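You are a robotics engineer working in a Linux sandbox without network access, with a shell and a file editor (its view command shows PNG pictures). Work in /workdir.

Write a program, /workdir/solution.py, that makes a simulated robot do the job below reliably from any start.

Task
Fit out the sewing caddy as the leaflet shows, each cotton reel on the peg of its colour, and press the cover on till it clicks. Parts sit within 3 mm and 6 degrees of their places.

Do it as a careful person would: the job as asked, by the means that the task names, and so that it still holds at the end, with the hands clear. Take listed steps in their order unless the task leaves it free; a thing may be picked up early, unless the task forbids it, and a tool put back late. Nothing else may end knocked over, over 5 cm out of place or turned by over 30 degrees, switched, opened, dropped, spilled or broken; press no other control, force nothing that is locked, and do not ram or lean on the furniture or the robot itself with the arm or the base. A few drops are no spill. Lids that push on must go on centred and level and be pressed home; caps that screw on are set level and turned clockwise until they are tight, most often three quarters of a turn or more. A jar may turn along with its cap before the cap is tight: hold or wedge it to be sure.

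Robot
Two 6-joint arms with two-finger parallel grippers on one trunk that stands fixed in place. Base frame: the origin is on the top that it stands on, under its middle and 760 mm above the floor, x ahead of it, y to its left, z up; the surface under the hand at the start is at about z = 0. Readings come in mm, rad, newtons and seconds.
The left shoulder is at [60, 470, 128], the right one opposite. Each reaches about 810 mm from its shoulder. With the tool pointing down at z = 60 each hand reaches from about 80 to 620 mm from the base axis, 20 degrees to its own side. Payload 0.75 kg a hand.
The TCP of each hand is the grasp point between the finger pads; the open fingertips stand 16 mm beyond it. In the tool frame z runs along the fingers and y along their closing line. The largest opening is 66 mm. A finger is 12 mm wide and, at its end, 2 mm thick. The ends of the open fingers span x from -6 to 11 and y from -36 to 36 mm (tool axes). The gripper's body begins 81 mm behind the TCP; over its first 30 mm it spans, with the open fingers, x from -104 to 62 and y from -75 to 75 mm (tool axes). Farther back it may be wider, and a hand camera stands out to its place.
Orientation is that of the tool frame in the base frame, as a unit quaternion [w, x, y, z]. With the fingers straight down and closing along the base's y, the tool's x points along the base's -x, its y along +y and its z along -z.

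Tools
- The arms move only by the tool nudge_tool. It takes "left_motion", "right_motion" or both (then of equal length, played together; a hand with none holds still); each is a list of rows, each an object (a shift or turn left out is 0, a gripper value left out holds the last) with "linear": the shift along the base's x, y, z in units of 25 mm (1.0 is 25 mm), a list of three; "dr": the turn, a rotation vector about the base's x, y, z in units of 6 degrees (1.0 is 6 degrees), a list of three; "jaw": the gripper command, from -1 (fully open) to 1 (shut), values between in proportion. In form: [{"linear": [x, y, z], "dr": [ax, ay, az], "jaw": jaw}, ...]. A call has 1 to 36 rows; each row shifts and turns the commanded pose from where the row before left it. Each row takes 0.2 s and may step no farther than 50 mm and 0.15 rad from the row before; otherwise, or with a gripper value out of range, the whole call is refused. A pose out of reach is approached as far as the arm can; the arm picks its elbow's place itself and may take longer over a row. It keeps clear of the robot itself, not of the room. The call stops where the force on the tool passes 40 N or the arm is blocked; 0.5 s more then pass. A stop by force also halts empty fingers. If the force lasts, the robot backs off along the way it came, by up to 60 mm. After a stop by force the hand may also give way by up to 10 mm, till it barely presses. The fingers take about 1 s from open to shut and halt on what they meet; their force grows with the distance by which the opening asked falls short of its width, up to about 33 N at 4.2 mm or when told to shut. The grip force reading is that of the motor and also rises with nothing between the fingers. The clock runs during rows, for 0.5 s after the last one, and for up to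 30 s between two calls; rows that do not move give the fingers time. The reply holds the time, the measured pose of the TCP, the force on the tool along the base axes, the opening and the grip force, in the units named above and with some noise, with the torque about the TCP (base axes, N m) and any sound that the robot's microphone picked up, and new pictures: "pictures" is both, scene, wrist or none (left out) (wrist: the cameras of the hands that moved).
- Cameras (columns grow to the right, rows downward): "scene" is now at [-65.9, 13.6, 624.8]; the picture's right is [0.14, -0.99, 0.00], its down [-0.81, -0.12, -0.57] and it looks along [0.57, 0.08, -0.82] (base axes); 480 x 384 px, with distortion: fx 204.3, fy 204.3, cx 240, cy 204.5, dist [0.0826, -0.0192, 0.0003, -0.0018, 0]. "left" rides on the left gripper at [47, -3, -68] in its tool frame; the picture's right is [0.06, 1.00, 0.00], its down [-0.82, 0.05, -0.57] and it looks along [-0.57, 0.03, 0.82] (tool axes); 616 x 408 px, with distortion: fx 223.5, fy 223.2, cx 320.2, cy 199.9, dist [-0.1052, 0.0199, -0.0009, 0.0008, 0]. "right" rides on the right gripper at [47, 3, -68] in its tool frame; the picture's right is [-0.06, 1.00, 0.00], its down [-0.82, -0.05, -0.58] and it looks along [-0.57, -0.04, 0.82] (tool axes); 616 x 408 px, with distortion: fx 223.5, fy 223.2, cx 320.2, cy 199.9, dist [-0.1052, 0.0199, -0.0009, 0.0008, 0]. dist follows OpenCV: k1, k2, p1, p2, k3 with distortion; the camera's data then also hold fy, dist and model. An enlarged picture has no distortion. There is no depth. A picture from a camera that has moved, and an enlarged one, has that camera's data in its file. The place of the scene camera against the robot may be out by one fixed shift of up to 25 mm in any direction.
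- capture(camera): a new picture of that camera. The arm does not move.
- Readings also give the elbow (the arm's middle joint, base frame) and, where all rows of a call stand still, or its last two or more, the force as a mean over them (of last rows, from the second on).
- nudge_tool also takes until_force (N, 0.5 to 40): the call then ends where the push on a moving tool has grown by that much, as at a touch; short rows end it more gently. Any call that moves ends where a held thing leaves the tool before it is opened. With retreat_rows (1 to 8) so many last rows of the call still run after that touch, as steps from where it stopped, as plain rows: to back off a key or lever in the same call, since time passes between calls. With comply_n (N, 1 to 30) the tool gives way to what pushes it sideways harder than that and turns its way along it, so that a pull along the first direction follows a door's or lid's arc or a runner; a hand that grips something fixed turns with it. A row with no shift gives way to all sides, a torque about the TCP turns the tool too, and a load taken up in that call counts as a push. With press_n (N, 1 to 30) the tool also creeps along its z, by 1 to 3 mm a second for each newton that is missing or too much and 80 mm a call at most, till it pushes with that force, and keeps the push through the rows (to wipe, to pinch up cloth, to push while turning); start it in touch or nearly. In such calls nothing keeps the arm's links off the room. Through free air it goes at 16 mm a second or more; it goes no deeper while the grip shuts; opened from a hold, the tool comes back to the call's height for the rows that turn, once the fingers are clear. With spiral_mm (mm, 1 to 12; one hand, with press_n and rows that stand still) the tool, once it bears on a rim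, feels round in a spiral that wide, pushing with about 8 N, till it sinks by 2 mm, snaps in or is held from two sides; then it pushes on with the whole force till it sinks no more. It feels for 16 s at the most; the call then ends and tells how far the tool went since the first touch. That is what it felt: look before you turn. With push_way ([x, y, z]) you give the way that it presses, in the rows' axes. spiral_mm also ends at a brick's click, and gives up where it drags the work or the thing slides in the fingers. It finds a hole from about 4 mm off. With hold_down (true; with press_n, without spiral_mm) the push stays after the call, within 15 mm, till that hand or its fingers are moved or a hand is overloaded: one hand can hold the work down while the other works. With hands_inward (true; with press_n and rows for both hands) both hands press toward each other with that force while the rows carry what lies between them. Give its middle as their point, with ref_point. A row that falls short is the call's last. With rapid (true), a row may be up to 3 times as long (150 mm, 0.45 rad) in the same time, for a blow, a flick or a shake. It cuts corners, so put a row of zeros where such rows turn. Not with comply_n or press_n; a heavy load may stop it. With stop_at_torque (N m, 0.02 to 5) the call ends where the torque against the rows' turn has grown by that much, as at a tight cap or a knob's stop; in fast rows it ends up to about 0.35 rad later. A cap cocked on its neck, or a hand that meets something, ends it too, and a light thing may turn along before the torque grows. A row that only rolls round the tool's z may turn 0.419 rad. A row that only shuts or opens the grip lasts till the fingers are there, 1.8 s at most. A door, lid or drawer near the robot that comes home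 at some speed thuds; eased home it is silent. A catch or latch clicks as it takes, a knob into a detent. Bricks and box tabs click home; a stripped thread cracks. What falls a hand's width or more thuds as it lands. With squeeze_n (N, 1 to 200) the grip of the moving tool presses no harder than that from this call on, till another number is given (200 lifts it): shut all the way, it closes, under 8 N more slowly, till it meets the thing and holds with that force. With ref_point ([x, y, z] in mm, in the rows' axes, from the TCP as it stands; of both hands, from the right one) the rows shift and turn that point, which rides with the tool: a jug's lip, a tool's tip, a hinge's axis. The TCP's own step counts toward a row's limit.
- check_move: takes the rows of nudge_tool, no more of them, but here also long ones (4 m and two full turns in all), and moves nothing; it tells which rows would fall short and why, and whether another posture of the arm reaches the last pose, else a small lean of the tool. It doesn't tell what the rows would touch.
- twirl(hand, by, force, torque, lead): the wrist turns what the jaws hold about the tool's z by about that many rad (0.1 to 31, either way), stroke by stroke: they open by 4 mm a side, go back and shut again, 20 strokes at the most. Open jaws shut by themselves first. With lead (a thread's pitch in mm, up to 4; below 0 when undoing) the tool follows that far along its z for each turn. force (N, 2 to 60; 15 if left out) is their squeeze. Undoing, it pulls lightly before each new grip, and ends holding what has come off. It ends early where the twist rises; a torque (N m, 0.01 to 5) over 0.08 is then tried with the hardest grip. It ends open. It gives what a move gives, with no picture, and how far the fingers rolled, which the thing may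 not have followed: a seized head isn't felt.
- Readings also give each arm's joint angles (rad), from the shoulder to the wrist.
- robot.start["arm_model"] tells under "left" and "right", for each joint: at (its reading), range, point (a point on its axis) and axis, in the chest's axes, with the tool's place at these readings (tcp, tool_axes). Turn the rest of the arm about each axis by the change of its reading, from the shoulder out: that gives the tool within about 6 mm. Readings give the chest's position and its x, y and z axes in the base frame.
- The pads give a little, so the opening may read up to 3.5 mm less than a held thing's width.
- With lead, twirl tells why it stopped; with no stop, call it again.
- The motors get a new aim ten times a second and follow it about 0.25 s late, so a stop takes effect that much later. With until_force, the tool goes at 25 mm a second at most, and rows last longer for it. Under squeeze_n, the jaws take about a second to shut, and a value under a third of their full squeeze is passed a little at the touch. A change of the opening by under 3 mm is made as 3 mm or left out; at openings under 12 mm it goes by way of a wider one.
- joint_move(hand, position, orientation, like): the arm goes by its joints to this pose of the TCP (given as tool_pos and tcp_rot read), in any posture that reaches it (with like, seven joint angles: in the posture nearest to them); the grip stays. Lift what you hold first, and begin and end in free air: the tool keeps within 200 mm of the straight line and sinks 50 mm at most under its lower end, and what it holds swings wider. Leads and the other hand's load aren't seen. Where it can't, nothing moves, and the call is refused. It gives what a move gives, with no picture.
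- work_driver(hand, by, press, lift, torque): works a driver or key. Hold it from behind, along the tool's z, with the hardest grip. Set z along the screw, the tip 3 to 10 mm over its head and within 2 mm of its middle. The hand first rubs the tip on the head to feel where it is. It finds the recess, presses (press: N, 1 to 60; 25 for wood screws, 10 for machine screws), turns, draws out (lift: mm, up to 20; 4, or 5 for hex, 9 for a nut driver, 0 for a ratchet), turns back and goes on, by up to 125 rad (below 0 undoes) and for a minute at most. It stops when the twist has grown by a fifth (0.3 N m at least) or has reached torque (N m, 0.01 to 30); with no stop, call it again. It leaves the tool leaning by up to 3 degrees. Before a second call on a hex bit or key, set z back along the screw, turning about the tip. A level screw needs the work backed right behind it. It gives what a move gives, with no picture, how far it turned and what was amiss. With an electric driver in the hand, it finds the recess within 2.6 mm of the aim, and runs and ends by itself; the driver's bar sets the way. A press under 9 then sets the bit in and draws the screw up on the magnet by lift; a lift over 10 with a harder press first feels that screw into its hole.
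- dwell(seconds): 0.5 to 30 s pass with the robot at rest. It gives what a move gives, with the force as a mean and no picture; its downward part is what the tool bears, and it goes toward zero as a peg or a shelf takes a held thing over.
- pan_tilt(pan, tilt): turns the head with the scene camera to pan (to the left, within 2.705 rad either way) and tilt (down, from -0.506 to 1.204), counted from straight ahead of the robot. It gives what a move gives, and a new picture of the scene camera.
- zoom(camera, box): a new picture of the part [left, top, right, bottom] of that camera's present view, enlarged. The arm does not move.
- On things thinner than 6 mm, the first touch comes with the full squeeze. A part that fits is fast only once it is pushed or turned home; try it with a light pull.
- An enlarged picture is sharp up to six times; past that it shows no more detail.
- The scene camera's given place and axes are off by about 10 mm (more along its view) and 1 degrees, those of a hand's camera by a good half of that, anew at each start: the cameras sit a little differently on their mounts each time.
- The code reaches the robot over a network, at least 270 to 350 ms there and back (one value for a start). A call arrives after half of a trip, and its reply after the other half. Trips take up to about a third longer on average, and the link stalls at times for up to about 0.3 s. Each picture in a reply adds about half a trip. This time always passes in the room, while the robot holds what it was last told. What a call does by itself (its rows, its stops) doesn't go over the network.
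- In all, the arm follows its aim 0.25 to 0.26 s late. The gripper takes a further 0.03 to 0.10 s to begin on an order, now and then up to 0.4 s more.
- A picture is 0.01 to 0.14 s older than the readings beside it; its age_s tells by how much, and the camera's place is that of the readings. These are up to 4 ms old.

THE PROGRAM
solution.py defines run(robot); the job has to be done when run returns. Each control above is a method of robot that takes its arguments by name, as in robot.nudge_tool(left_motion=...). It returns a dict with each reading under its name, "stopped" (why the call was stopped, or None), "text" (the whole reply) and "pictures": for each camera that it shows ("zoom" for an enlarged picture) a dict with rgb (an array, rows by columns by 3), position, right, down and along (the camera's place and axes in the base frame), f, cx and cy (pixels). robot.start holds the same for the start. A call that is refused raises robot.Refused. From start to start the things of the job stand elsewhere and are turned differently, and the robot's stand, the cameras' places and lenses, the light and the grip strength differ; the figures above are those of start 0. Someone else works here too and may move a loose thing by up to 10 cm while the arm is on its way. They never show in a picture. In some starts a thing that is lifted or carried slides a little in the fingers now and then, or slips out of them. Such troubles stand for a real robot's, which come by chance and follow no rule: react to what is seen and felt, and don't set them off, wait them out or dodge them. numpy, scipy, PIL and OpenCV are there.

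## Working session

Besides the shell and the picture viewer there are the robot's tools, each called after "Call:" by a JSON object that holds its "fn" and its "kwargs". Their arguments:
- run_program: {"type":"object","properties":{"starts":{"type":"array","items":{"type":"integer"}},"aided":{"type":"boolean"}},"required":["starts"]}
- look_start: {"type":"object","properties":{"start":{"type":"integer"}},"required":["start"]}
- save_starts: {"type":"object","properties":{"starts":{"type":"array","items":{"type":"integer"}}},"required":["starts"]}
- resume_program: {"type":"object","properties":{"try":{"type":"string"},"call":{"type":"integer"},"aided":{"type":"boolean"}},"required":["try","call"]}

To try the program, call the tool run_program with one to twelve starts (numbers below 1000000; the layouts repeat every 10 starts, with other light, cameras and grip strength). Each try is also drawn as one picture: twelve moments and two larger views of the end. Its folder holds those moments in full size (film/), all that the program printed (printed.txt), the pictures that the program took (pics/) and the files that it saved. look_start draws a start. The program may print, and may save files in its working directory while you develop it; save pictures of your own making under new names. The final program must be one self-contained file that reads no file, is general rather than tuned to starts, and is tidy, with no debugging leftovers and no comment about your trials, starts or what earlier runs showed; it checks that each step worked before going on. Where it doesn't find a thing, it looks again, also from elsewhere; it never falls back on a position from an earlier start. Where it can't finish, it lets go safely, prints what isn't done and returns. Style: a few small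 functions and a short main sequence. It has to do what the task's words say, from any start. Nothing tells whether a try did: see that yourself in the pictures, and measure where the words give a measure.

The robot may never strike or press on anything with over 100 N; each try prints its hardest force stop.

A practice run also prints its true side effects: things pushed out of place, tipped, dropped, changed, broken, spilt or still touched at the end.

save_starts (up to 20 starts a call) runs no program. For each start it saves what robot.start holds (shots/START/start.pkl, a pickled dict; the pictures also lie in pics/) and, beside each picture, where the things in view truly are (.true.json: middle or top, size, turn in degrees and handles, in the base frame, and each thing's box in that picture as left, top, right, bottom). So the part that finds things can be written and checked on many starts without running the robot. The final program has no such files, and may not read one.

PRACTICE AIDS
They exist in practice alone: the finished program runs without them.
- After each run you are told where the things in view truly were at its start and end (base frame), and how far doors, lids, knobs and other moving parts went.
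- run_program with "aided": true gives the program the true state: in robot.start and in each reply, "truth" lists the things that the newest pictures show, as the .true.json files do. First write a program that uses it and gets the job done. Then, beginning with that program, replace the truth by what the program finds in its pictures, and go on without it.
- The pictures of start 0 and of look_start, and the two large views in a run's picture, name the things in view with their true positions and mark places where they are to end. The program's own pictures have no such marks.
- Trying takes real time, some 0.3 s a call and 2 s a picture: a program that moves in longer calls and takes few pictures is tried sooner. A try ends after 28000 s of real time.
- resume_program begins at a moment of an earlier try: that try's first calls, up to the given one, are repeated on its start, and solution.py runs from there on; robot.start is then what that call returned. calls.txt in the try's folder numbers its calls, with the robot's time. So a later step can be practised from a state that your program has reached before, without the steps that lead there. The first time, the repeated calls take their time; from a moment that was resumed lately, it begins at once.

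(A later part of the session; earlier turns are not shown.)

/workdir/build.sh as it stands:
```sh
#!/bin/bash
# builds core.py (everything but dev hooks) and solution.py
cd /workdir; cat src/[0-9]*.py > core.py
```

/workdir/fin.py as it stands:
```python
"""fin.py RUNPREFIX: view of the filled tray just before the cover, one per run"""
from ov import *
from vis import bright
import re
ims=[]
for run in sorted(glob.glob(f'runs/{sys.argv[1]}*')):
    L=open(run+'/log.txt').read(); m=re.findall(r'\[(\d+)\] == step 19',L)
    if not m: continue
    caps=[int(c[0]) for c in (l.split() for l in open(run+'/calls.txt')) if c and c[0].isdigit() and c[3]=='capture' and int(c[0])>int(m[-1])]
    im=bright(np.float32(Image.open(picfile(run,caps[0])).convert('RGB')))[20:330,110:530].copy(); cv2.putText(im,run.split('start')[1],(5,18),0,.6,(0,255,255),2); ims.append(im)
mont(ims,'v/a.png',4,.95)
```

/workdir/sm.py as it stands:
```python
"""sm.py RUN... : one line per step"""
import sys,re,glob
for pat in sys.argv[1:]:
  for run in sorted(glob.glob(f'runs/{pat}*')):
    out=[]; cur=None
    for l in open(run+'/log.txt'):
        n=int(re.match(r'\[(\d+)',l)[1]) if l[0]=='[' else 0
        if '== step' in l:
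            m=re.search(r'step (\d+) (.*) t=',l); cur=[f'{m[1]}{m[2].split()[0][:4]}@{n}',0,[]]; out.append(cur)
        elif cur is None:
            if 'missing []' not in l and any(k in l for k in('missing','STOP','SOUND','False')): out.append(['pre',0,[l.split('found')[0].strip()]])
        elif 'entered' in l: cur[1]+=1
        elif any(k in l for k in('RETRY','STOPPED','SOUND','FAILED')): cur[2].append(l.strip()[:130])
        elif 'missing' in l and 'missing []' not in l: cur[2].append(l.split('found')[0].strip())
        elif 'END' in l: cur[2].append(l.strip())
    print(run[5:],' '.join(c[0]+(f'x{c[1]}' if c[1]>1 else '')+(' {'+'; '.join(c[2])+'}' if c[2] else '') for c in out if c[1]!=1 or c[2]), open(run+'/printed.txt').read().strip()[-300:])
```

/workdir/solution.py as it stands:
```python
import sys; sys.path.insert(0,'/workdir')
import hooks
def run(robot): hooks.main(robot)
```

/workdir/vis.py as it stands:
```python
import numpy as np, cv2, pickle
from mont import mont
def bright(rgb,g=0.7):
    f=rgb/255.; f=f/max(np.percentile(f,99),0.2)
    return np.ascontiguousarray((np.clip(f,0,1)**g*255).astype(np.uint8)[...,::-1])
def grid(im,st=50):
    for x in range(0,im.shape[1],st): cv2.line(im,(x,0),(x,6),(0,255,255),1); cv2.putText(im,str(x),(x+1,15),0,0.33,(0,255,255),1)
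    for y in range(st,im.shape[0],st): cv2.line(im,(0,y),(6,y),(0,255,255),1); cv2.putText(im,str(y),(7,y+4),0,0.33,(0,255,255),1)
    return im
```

```bash
cd /workdir; export OMP_NUM_THREADS=1 OPENBLAS_NUM_THREADS=1; python sm.py 040 | cut -c1-420; python t55.py 040 | awk '$0 !~ /tries 1.00/' | cut -c1-150; python fin.py 040
```

```text
040_start76 2oran@106 {[112] RETRY the orange reel is not where it was} 19cove@635 {[663] SOUND 'snap'; [670] END t=1165} 
040_start77 19cove@607 {[639] SOUND 'snap'; [646] END t=1116} 
040_start78 19cove@571 {[604] SOUND 'snap'; [611] END t=953} 
040_start79 19cove@576 {[610] SOUND 'snap'; [617] END t=997} 
040_start80 9long@311x2 19cove@613 {[643] SOUND 'snap'; [650] END t=1039} 
040_start81 0reel@52 {[60] STOPPED nudge_tool stopped in row 5 (left hand): the held thing left the tool; the commanded pose is now the measured one; [60] RETRY the reel rack is not in the fingers; [60] RETRY the reel rack is not in the fingers} 9long@344x2 19cove@621 {[649] SOUND 'snap'; [656] END t=1042} 
040_start82 11pin@386 {[391] RETRY the pin cushion has been moved} 19cove@659 {[693] SOUND 'snap'; [700] END t=1126} 
040_start83 17bobb@544 {[550] RETRY the bobbin is not where it was; [599]   survey missing ['bobbin']} 19cove@695 {[727] SOUND 'snap'; [734] END t=1158} 
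040_start84 19cove@597 {[625] SOUND 'snap'; [632] END t=1070} 
040_start85 9long@313x2 19cove@588 {[619] SOUND 'snap'; [626] END t=992} 
040_start86 19cove@586 {[620] SOUND 'snap'; [627] END t=1026} 
040_start87 8shor@290x2 9long@335x2 18bobb@585 {[598] RETRY the bobbin has been moved} 19cove@677 {[711] SOUND 'snap'; [718] END t=1221} 
(8, 'r') short div n 8 tries 1.12 max 2 seated [ 0.1  0.1 -0.1] +- [0.9 0.4] | entered ok [ 3.  -0.7] bad [ 2.2 -1. ]
(9, 'l') long divi n 12 tries 1.33 max 2 seated [-0.1 -0.2  0.1] +- [0.2 0.6] | entered ok [-1.   0.3] bad [ 1.1 -0.1]
```

View /workdir/v/a.png

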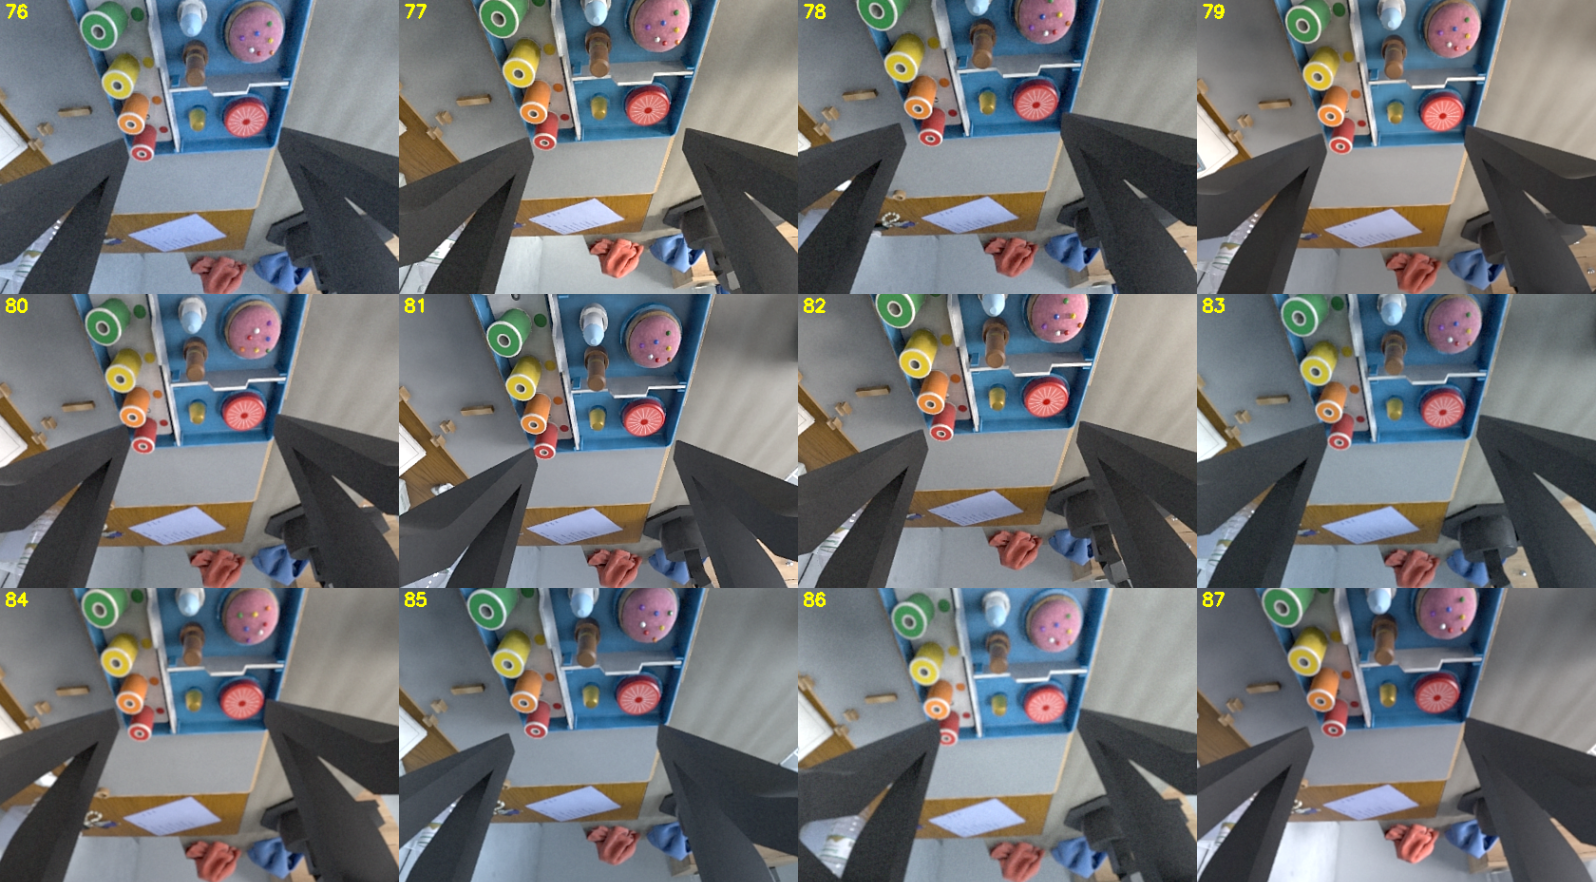

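```bash
cd /workdir && ./build.sh && wc -l core.py && awk 'length>100' core.py | head && diff core.py keep/core_040.py && echo same && sed -n 1,420p core.py
```

```text
1723 core.py
same
"""Fit out the sewing caddy as its leaflet shows and press the cover on.

Every thing is known by its shape and colours, and is placed in the pictures by fitting the
edges of that shape. The caddy is the common reference: the scene camera and both arms are
calibrated on it, and a held part is steered home by looking at part and caddy together.
Units are mm, rad and N. Poses are 4 x 4 matrices in the caddy's frame: its origin lies on
the desk under the middle of the tray, and its x runs from the wells to the reels.
"""
import contextlib
import itertools
from collections import namedtuple

import cv2
import numpy as np
from scipy.spatial.transform import Rotation

X, Y, Z = np.eye(3)
DEG = np.pi / 180


# ---------------------------------------------------------------- poses

def pose(place=(0, 0, 0), turn=(0, 0, 0)):
    """The pose with this origin and this rotation vector."""
    T = np.eye(4)
    T[:3, :3], T[:3, 3] = cv2.Rodrigues(np.array(turn, float))[0], place
    return T


def poses(places, turns):
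    """An array of poses from their origins and a Rotation that holds as many turns."""
    T = np.tile(np.eye(4), (len(turns), 1, 1))
    T[:, :3, :3], T[:, :3, 3] = turns.as_matrix(), places
    return T


def aim(place, heading, lean):
    """The tool pose whose fingers point down, but for a lean toward the heading."""
    return pose(place, heading * Z) @ pose(turn=(np.pi - lean) * Y)


def inverse(T):
    return np.linalg.inv(T)


def apply(T, points):
    return np.asarray(points, float) @ T[:3, :3].T + T[:3, 3]


def unit(v):
    return v / (np.linalg.norm(v, axis=-1, keepdims=True) + 1e-12)


def moved(T, step):
    """T shifted by step[:3] and turned about its own origin by step[3:], both in fixed axes."""
    out = pose(turn=step[3:]) @ T
    out[:3, 3] = T[:3, 3] + step[:3]
    return out


def raised(T, height):
    return pose(height * Z) @ T


def gap(A, B):
    """The step that moves pose A to pose B."""
    turn = Rotation.from_matrix(B[:3, :3] @ A[:3, :3].T).as_rotvec()
    return np.r_[B[:3, 3] - A[:3, 3], turn]


def spread(*sigmas):
    """Covariance of a pose from three spreads in mm and three in degrees."""
    return np.diag((np.array(sigmas, float) * [1, 1, 1, DEG, DEG, DEG]) ** 2)


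# ---------------------------------------------------------------- shapes

# Hue, hue tolerance, least and most saturation. Where two faces meet, the earlier colour
# names the edge. 'light' is brighter than what lies beside it and 'dark' darker; 'grey' and
# 'any' take whatever edge there is; 'none' only hides what lies behind it.
COLOURS = {
    'red': (1, 9, .56, 2), 'orange': (24, 7, .64, 2), 'yellow': (51, 6, .62, 2),
    'green': (131, 18, .38, 2), 'blue': (223, 8, .52, 2), 'purple': (269, 14, .4, 2),
    'pink': (337, 11, .26, .58), 'rose': (0, 10, .16, .66), 'brass': (45, 6, .48, .86),
    'gold': (39, 8, .5, .9), 'brown': (24, 6.5, .36, .78), 'wood': (33, 8, .28, .58),
    'sky': (195, 25, .17, .55), 'tray': (207, 11, .45, 2), 'dark': (0, 999, -1, 2),
    'white': (0, 999, -1, .24), 'light': (0, 999, -1, .24), 'grey': (0, 999, -1, .27),
    'steel': (0, 999, -1, .42), 'any': (0, 999, -1, 2), 'none': (0, -999, -1, 2)}
NAMES = list(COLOURS)
RANGES = np.array(list(COLOURS.values()), np.float32)
DARK, WHITE, LIGHT, GREY, STEEL, ANY, NONE = range(len(NAMES) - 7, len(NAMES))


def loft(rings, colours):
    """Coloured quads between closed rings that run anticlockwise, listed from the top down."""
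    rings = np.array(rings, float)
    ahead = np.roll(rings, -1, axis=1)
    quads = np.stack([rings[:-1], rings[1:], ahead[1:], ahead[:-1]], axis=2)
    return [(q, NAMES.index(c)) for band, c in zip(quads, colours.split()) for q in band]


def lathe(profile, colours, at=(0, 0), sides=24):
    """A round body from its (radius, height) profile."""
    a = np.arange(sides) * 2 * np.pi / sides
    ring = np.c_[np.cos(a), np.sin(a), 0 * a] * (1 + 2.5 / sides ** 2)
    return loft([ring * r + [*at, z] for r, z in profile], colours)


def oblong(half_x, half_y, corner, z, at=(0, 0)):
    """A ring in the form of a rectangle with round corners."""
    points = []
    for k, (sx, sy) in enumerate(((1, 1), (-1, 1), (-1, -1), (1, -1))):
        a = (k + np.linspace(0, 1, 4)) * np.pi / 2
        middle = np.array([sx * (half_x - corner), sy * (half_y - corner)])
        arc = middle + corner * np.c_[np.cos(a), np.sin(a)]
        side = -2 * middle * ((1, 0), (0, 1))[k % 2]
        points += [*arc, *(arc[-1] + side * t for t in np.arange(1, 6) / 6)]
    return np.c_[np.array(points) + at, np.full(len(points), z)]


def block(half_x, half_y, corner, low, high, colours, at=(0, 0)):
    """A closed block; the colours are those of its top, sides and bottom."""
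    return loft([oblong(s * half_x, s * half_y, s * corner, z, at)
                 for s, z in ((0, high), (1, high), (1, low), (0, low))], colours)


class Shape:
    """A coloured surface, with sample points along its edges and spots on its faces."""

    def __init__(self, faces, spacing=3.0, origin=(0, 0, 0)):
        self.quads = np.array([q for q, _ in faces]) - origin
        self.colour = np.array([c for _, c in faces] + [NONE])
        self.centre = self.quads.mean(axis=1)
        cross = np.cross(self.quads[:, 2] - self.quads[:, 0], self.quads[:, 3] - self.quads[:, 1])
        self.normal = unit(cross)
        corners = [[tuple(p) for p in q] for q in self.quads.round(3).tolist()]
        owner = {(a, b): i for i, q in enumerate(corners)
                 for a, b in zip(q, q[1:] + q[:1]) if a != b}
        rows = []
        for (a, b), i in owner.items():
            j = owner.get((b, a), -1)
            a, b = np.array(a), np.array(b)
            if self.colour[i] == NONE:
                continue
            convex = j < 0 or (self.centre[j] - a) @ self.normal[i] < -1e-3
            if convex or self.colour[i] < self.colour[j] or self.normal[i] @ self.normal[j] < .8:
                n = int(np.linalg.norm(b - a) / spacing) + 1
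                rows += [(*(a + (b - a) * (k + .5) / n), *unit(b - a), i, j, convex)
                         for k in range(n)]
        rows = np.array(rows).reshape(-1, 9)
        self.point, self.tangent = rows[:, :3], rows[:, 3:6]
        self.face, self.other, self.convex = rows[:, 6:].astype(int).T
        area = np.linalg.norm(cross, axis=1) * (self.colour[:-1] < ANY)
        random = np.random.default_rng(0)
        self.spot_face = random.choice(len(area), 600, p=area / area.sum())
        u, v = random.random((2, 600, 1))
        a, b, c, d = self.quads[self.spot_face].transpose(1, 0, 2)
        self.spot = (a + u * (b - a)) * (1 - v) + (d + u * (c - d)) * v

    def facing(self, eye):
        return ((eye - self.centre) * self.normal).sum(axis=1) > 0

    def edges(self, eye, creases=False):
        """Points, tangents and colours of the outlines, borders and creases seen from eye."""
        front = np.r_[self.facing(eye), False]
        mine, others = self.colour[self.face], self.colour[self.other]
        sharp = (self.normal[self.face] * self.normal[self.other]).sum(axis=1) < .8
        crease = creases & sharp & (mine == others) & (self.face < self.other) & front[self.other]
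        border = np.where(front[self.other], mine < others, self.convex > 0)
        seen = front[self.face] & (crease | border)
        return self.point[seen], self.tangent[seen], np.where(crease, ANY, mine)[seen]


# ---------------------------------------------------------------- the things of the job

RAINBOW = ('red', 'orange', 'yellow', 'green', 'blue', 'purple')
PEGS = {c: (4.1, 100 - 40 * i) for i, c in enumerate(RAINBOW)}
WELLS = {'red': (-50, 85), 'pink': (-50, 0), 'yellow': (-50, -85)}
CUPS = {'brown': (0, 17), 'white': (0, -17)}
POST, SPINDLE, PINS = (2, 85), (2, -85), ((59.6, 80), (59.6, -40))


def tray_faces():
    """The tray about its middle, with heights counted from the desk."""
    walls = ((0, 0, 0, 13), (87.5, 127.5, 5.5, 13), (87.5, 127.5, 5.5, 34), (90.1, 130, 8, 34),
             (90.1, 130, 8, 20.8), (93.8, 134, 11.4, 20.8), (93.8, 134, 11.4, 11.3))
    faces = loft([oblong(*wall) for wall in walls], 'tray ' * 6)
    for colour, at in WELLS.items():
        faces += lathe([(0, 19), (22.9, 19), (23.8, 19), (23.8, 23.7), (26.4, 23.7), (26.4, 13)],
                       f'{colour} none none any none', at, 32)
    for colour, at in CUPS.items():
        faces += lathe([(0, 13), (8.1, 13), (8.1, 28.8), (11.2, 28.8), (11.2, 13)],
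                       f'none none {colour} {colour}', at)
    for at, tip, radius, top, pad in ((POST, 3.5, 5.5, 33, 11), (SPINDLE, 1.2, 2.5, 59, 9)):
        profile = [(0, top), (tip, top), (radius, top - 2.6), (radius, 18.9), (pad, 18.9)]
        faces += lathe(profile + [(pad, 13)], 'white white white any none', at)
    for at in PINS:
        faces += lathe([(0, 21.1), (1.3, 21.1), (2.55, 18.6), (2.55, 13)], 'white ' * 3, at, 12)
    return faces


def rack_faces():
    faces = block(22.85, 117.8, 3.8, 0, 7.9, 'light light none')
    for colour, (x, y) in PEGS.items():
        faces += lathe([(0, 35.5), (1.6, 35.5), (3, 33), (3, 7.9)], f'{colour} ' * 3, (x, y), 16)
        faces += lathe([(0, 8), (5.45, 8)], colour, (-15.3, y), 16)
    for _, y in PINS:
        faces += lathe([(0, 8), (3.6, 8)], 'dark', (0, y), 12)
    return faces


def divider_faces(half):
    along = np.linspace(20, half - 3, half // 25)
    side = [*((y, 0) for y in along), (half, 3), (half, 22),
            *((y, 22) for y in along[::-1]), (15, 35)]
    outline = np.array(side + [(-y, z) for y, z in side[::-1]])
    core = np.c_[outline[:, 0] * .9, np.full(len(outline), 11)]
    rings = ((1.5, core), (1.5, outline), (-1.5, outline), (-1.5, core))
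    return loft([np.insert(ring, 0, x, axis=1) for x, ring in rings], 'grey ' * 3)


def cover_faces():
    shoulder = [(8.6 * (1 - np.sin(a)), 51.9 + 8.6 * np.cos(a)) for a in np.arange(4) * 30 * DEG]
    rings = [oblong(94 - inset, 133.2 - inset, 11 - inset, z) for inset, z in shoulder + [(0, 0)]]
    faces = loft([oblong(0, 0, 0, 60.5), *rings], 'any ' * 5)
    faces += block(6.8, 49.6, 2, 75, 81.9, 'tray ' * 3)
    for side in (1, -1):
        faces += block(24.7, 1, .4, 0, 23.1, 'tray ' * 3, (0, 135.3 * side))
        faces += block(6.8, 5.6, 2, 60.5, 75, 'none tray none', (0, 44 * side))
    return faces


def reel_faces(colour):
    half = [(0, 34), (3.5, 34), (3.5, 40), (4.95, 40), (11.25, 40), (12.5, 40), (12.5, 37.55),
            (12.1, 37.55)]
    colours = f'none none white {colour} white white none'.split()
    return lathe(half + [(r, 40 - z) for r, z in half[::-1]],
                 ' '.join([*colours, colour, *colours[::-1]]))


def disc_faces(colour, top, colours):
    body = [(21.5, 16.1), (23, 14.5), (23, 1), (22, 0), (0, 0)]
    return lathe(top + body, colours + f' {colour}' * 5, sides=32)


def cushion_faces():
    dome = [(21.1 * np.sin(a) ** .87, 14.3 + 17.4 * np.cos(a) ** .87)
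            for a in np.linspace(0, 1.57, 7)]
    return lathe(dome + [(23, 13.6), (23, 1), (22, 0), (0, 0)], 'pink ' * 6 + 'wood ' * 4, sides=32)


WHEEL_FACES = disc_faces('red', [(0, 16.3), (4, 16.3), (20, 16.3)], 'red rose')
TAPE_FACES = disc_faces('yellow', [(0, 17.1), (7, 17.1), (7, 16.1)], 'white white')
CHALK_FACES = lathe([(0, 58), (2, 58), (7.5, 44), (7.5, 2.8), (5.5, 0), (0, 0)],
                    'sky sky white white white')
CASE_FACES = lathe([(0, 56), (5.8, 56), (7.5, 54), (7.5, 30.1), (7.5, 25.9), (7.5, 2), (5.8, 0),
                    (0, 0)], 'brown brown brown gold brown brown brown')
THIMBLE_FACES = lathe([(0, 22), (6.02, 22), (7.82, 18.85), (9, 3.5), (9.6, 2), (9.1, 0), (0, 0)],
                      'brass brass brass brass brass any')
BOBBIN_FACES = lathe([(0, 12), (3, 12), (10.3, 12), (10.3, 10.9), (9.4, 10.9), (9.4, 1.1),
                      (10.3, 1.1), (10.3, 0), (3, 0), (0, 0)],
                     'dark steel steel none grey none steel steel dark')


class Kind:
    """A kind of part. Its origin is its middle; heights are given from its foot.

    It is gripped at the point grip, where it is width wide. It is sought by its mark (a colour,
    with the radius and height at which that shows) and has to match with a merit of least.
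    It fits in so many turns about its axis, and tipped by any of the tips (degrees).
    """

    def __init__(self, name, faces, width, grip, mark, turns=24, foot=0, tips=(0,), least=.08):
        corners = np.array([quad for quad, _ in faces]).reshape(-1, 3)
        self.half = abs(corners).max(axis=0) * [1, 1, .5]
        self.name, self.width, self.foot, self.round = name, width, foot, turns > 2
        self.span = 0 if self.round else self.half[1]
        self.shape = Shape(faces, 2.5 if self.round else 4, self.half[2] * Z)
        self.heading, self.least = np.pi / 2 * (turns == 2), least if self.round else .4
        self.outline = len(self.shape.edges(np.array([400., 0, 400]))[0])
        self.grip = np.array(grip) - self.half[2] * Z
        self.mark = (NAMES.index(mark[0]), mark[1], (mark[2] - self.half[2]) * Z)
        self.turns = np.array([pose(turn=2 * np.pi * k / turns * Z) for k in range(turns)])
        self.ends = [pose(turn=tip * DEG * Y) for tip in tips]

    def seat(self, at, foot, turn=0):
        return pose((*at, foot + self.half[2]), turn * Z)

    def depth(self, T):
        """How far its lowest point lies under its middle in pose T."""
        return -(self.shape.quads @ T[2, :3]).min()


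TRAY = Shape(tray_faces(), 5)
HOLDER = Shape(lathe([(8.1, 9.2), (8.1, 23), (11, 23), (11, 9.2)], 'wood ' * 3))
FIXTURES = [(TRAY, pose()), *((HOLDER, pose((197.7, y, 0))) for y in (237, 297))]
RACK = Kind('reel rack', rack_faces(), 46, (4.1, 0, 22), ('light', 23, 7.9), turns=1, foot=17.4)
REELS = {c: Kind(f'{c} reel', reel_faces(c), 25, (0, 0, 26), (c, 12, 20), tips=(0, 180))
         for c in RAINBOW}
SHORT = Kind('short divider', divider_faces(57), 3, (0, 0, 27), ('grey', 1.5, 22), turns=2,
             foot=9.4, tips=(0, 6, -6))
LONG = Kind('long divider', divider_faces(126), 3, (0, 0, 27), ('grey', 1.5, 22), turns=2, foot=9.4)
WHEEL = Kind('needle wheel', WHEEL_FACES, 46, (0, 0, 11), ('rose', 18, 16))
CUSHION = Kind('pin cushion', cushion_faces(), 46, (0, 0, 11), ('pink', 18, 22))
TAPE = Kind('tape measure', TAPE_FACES, 46, (0, 0, 11), ('yellow', 20, 10))
CHALK = Kind('chalk pencil', CHALK_FACES, 15, (0, 0, 37), ('sky', 5, 49), least=.14)
CASE = Kind('needle case', CASE_FACES, 15, (0, 0, 38), ('brown', 8, 28), tips=(0, 180), least=.15)
THIMBLE = Kind('thimble', THIMBLE_FACES, 17, (0, 0, 11), ('brass', 8, 11))
BOBBIN = Kind('bobbin', BOBBIN_FACES, 20, (0, 0, 7), ('grey', 9, 6), tips=(0, 180), least=.24)
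COVER = Kind('cover', cover_faces(), 13.6, (0, 0, 75), ('tray', 6.8, 81.9), turns=2, foot=9.4)


class Step:
    """A step of the leaflet: a part, where it belongs, and how far it goes into its holder."""

    def __init__(self, kind, seat, depth):
        self.kind, self.seat, self.depth = kind, seat, depth


RACK_STEP = Step(RACK, RACK.seat((59.6, 0), 13), 8.1)
SHORT_STEPS = [Step(SHORT, SHORT.seat((-30, y), 13, np.pi / 2), 21) for y in (42.5, -42.5)]
LEAFLET = [
    RACK_STEP,
    *(Step(REELS[c], REELS[c].seat((59.6 + x, y), 21), 27.6) for c, (x, y) in PEGS.items()),
    *SHORT_STEPS,
    Step(LONG, LONG.seat((30.6, 0), 13), 21),
    *(Step(kind, kind.seat(WELLS[c], 19), 4.7) for kind, c in zip((WHEEL, CUSHION, TAPE), WELLS)),
    Step(CHALK, CHALK.seat(CUPS['white'], 13), 15.8),
    Step(CASE, CASE.seat(CUPS['brown'], 13), 15.8),
    Step(THIMBLE, THIMBLE.seat(POST, 19), 14),
    *(Step(BOBBIN, BOBBIN.seat(SPINDLE, foot), 59 - foot) for foot in (19, 31, 43)),
    Step(COVER, COVER.seat((0, 0), 23), 11)]


# ---------------------------------------------------------------- seeing

Fit = namedtuple('Fit', 'pose share count info')


def likeness(rgb, colour):
    """How well pixels match a colour index (or an array of them), from 0 to 1."""
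    hsv = cv2.cvtColor(rgb.reshape(-1, 1, 3), cv2.COLOR_RGB2HSV).reshape(rgb.shape)
    hue, width, low, high = np.moveaxis(RANGES[colour], -1, 0)
    margins = ((width - abs((hsv[..., 0] - hue + 180) % 360 - 180)) / 5,
               (hsv[..., 1] - low) / .12, (high - hsv[..., 1]) / .12, (hsv[..., 2] - 15) / 12)
    return np.prod([np.clip(m + .5, 0, 1) for m in margins], axis=0)


def contrast(inside, outside, colour):
    """How well pairs of pixels match the two sides of an edge of a colour, from -1 to 1."""
    like = likeness(inside, colour)
    step = np.clip(6 * np.log((inside.sum(axis=-1) + 24) / (outside.sum(axis=-1) + 24)), -1, 1)
    plain = like - likeness(outside, colour)
    white, grey = np.maximum(plain, like * step), like * abs(step) ** .5
    return np.select([colour == DARK, colour == WHITE, colour == LIGHT, colour >= GREY],
                     [-step, white, like * step, grey], plain)


class Shot:
    """A picture, the pose of its camera, and the things that may hide others in it."""

    def __init__(self, picture, camera, gains=np.ones(3)):
        rgb = np.float32(picture['rgb'])
        burnt = np.clip((rgb - 240) / 15, 0, 1)
        rgb = np.float32(rgb * (gains + burnt * (max(gains) - gains)))
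        self.rgb = cv2.GaussianBlur(rgb, (0, 0), .7)
        self.size = np.array(self.rgb.shape[1::-1])
        self.f = np.array([picture['f'], picture.get('fy', picture['f'])])
        self.middle = np.array([picture['cx'], picture['cy']]) - .5
        self.dist = np.array(picture.get('dist', np.zeros(5)), float)
        self.camera, self.gains, self.blockers = camera, gains, []

    @property
    def eye(self):
        return self.camera[:3, 3]

    def project(self, points):
        local = (points - self.eye) @ self.camera[:3, :3]
        ab = local[..., :2] / np.maximum(local[..., 2:], 1e-3)
        ab /= np.maximum(1, np.linalg.norm(ab, axis=-1, keepdims=True) / 2.2)
        a, b = ab[..., 0], ab[..., 1]
        k1, k2, p1, p2 = self.dist[:4]
        r2 = a * a + b * b
        k = 1 + k1 * r2 + k2 * r2 * r2 + 2 * p1 * b + 2 * p2 * a
        return self.middle + self.f * np.stack([a * k + p2 * r2, b * k + p1 * r2], axis=-1)

    def on_level(self, pixels, z):
        """The points at height z that show at these pixels."""
        ab = cv2.undistortPoints((pixels[:, None] - self.middle) / self.f, np.eye(3), self.dist)
        rays = np.c_[ab[:, 0], np.ones(len(ab))] @ self.camera[:3, :3].T
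        return self.eye + rays * (z - self.eye[2]) / rays[:, 2:]

    def within(self, pixels, margin=3):
        return ((pixels > margin) & (pixels < self.size - 1 - margin)).all(axis=-1)

    def sample(self, pixels):
        return cv2.remap(self.rgb, pixels.astype(np.float32), None, cv2.INTER_LINEAR,
                         borderMode=cv2.BORDER_REPLICATE)

    def patch(self, point, half, scale):
        """A small picture that looks right at a point: half mm each way, scale px to the mm."""
        along, n = unit(point - self.eye), int(half * scale)
        right = unit(np.cross(self.camera[:3, 1], along))
        camera = self.camera.copy()
        camera[:3, :3] = np.c_[right, np.cross(along, right), along]
        steps = (np.arange(-2 * n, 2 * n) + .5) / (2 * scale)
        pixels = self.project(point + steps[:, None, None] * camera[:3, 1] + steps[:, None] * right)
        rgb = cv2.resize(self.sample(pixels), (2 * n, 2 * n), interpolation=cv2.INTER_AREA)
        f = scale * np.linalg.norm(point - self.eye)
        patch = Shot({'rgb': rgb, 'f': f, 'cx': n, 'cy': n}, camera)
        patch.blockers = self.blockers
        return patch

    def paint(self, things, window):
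        """Draws things within a window of pixels: the face at each pixel, and those faces."""
        faces = []
        for shape, T in things:
            front = shape.facing(apply(inverse(T), self.eye))
            faces.append((apply(T, shape.quads[front]), shape.normal[front] @ T[:3, :3].T,
                          shape.colour[:-1][front]))
```

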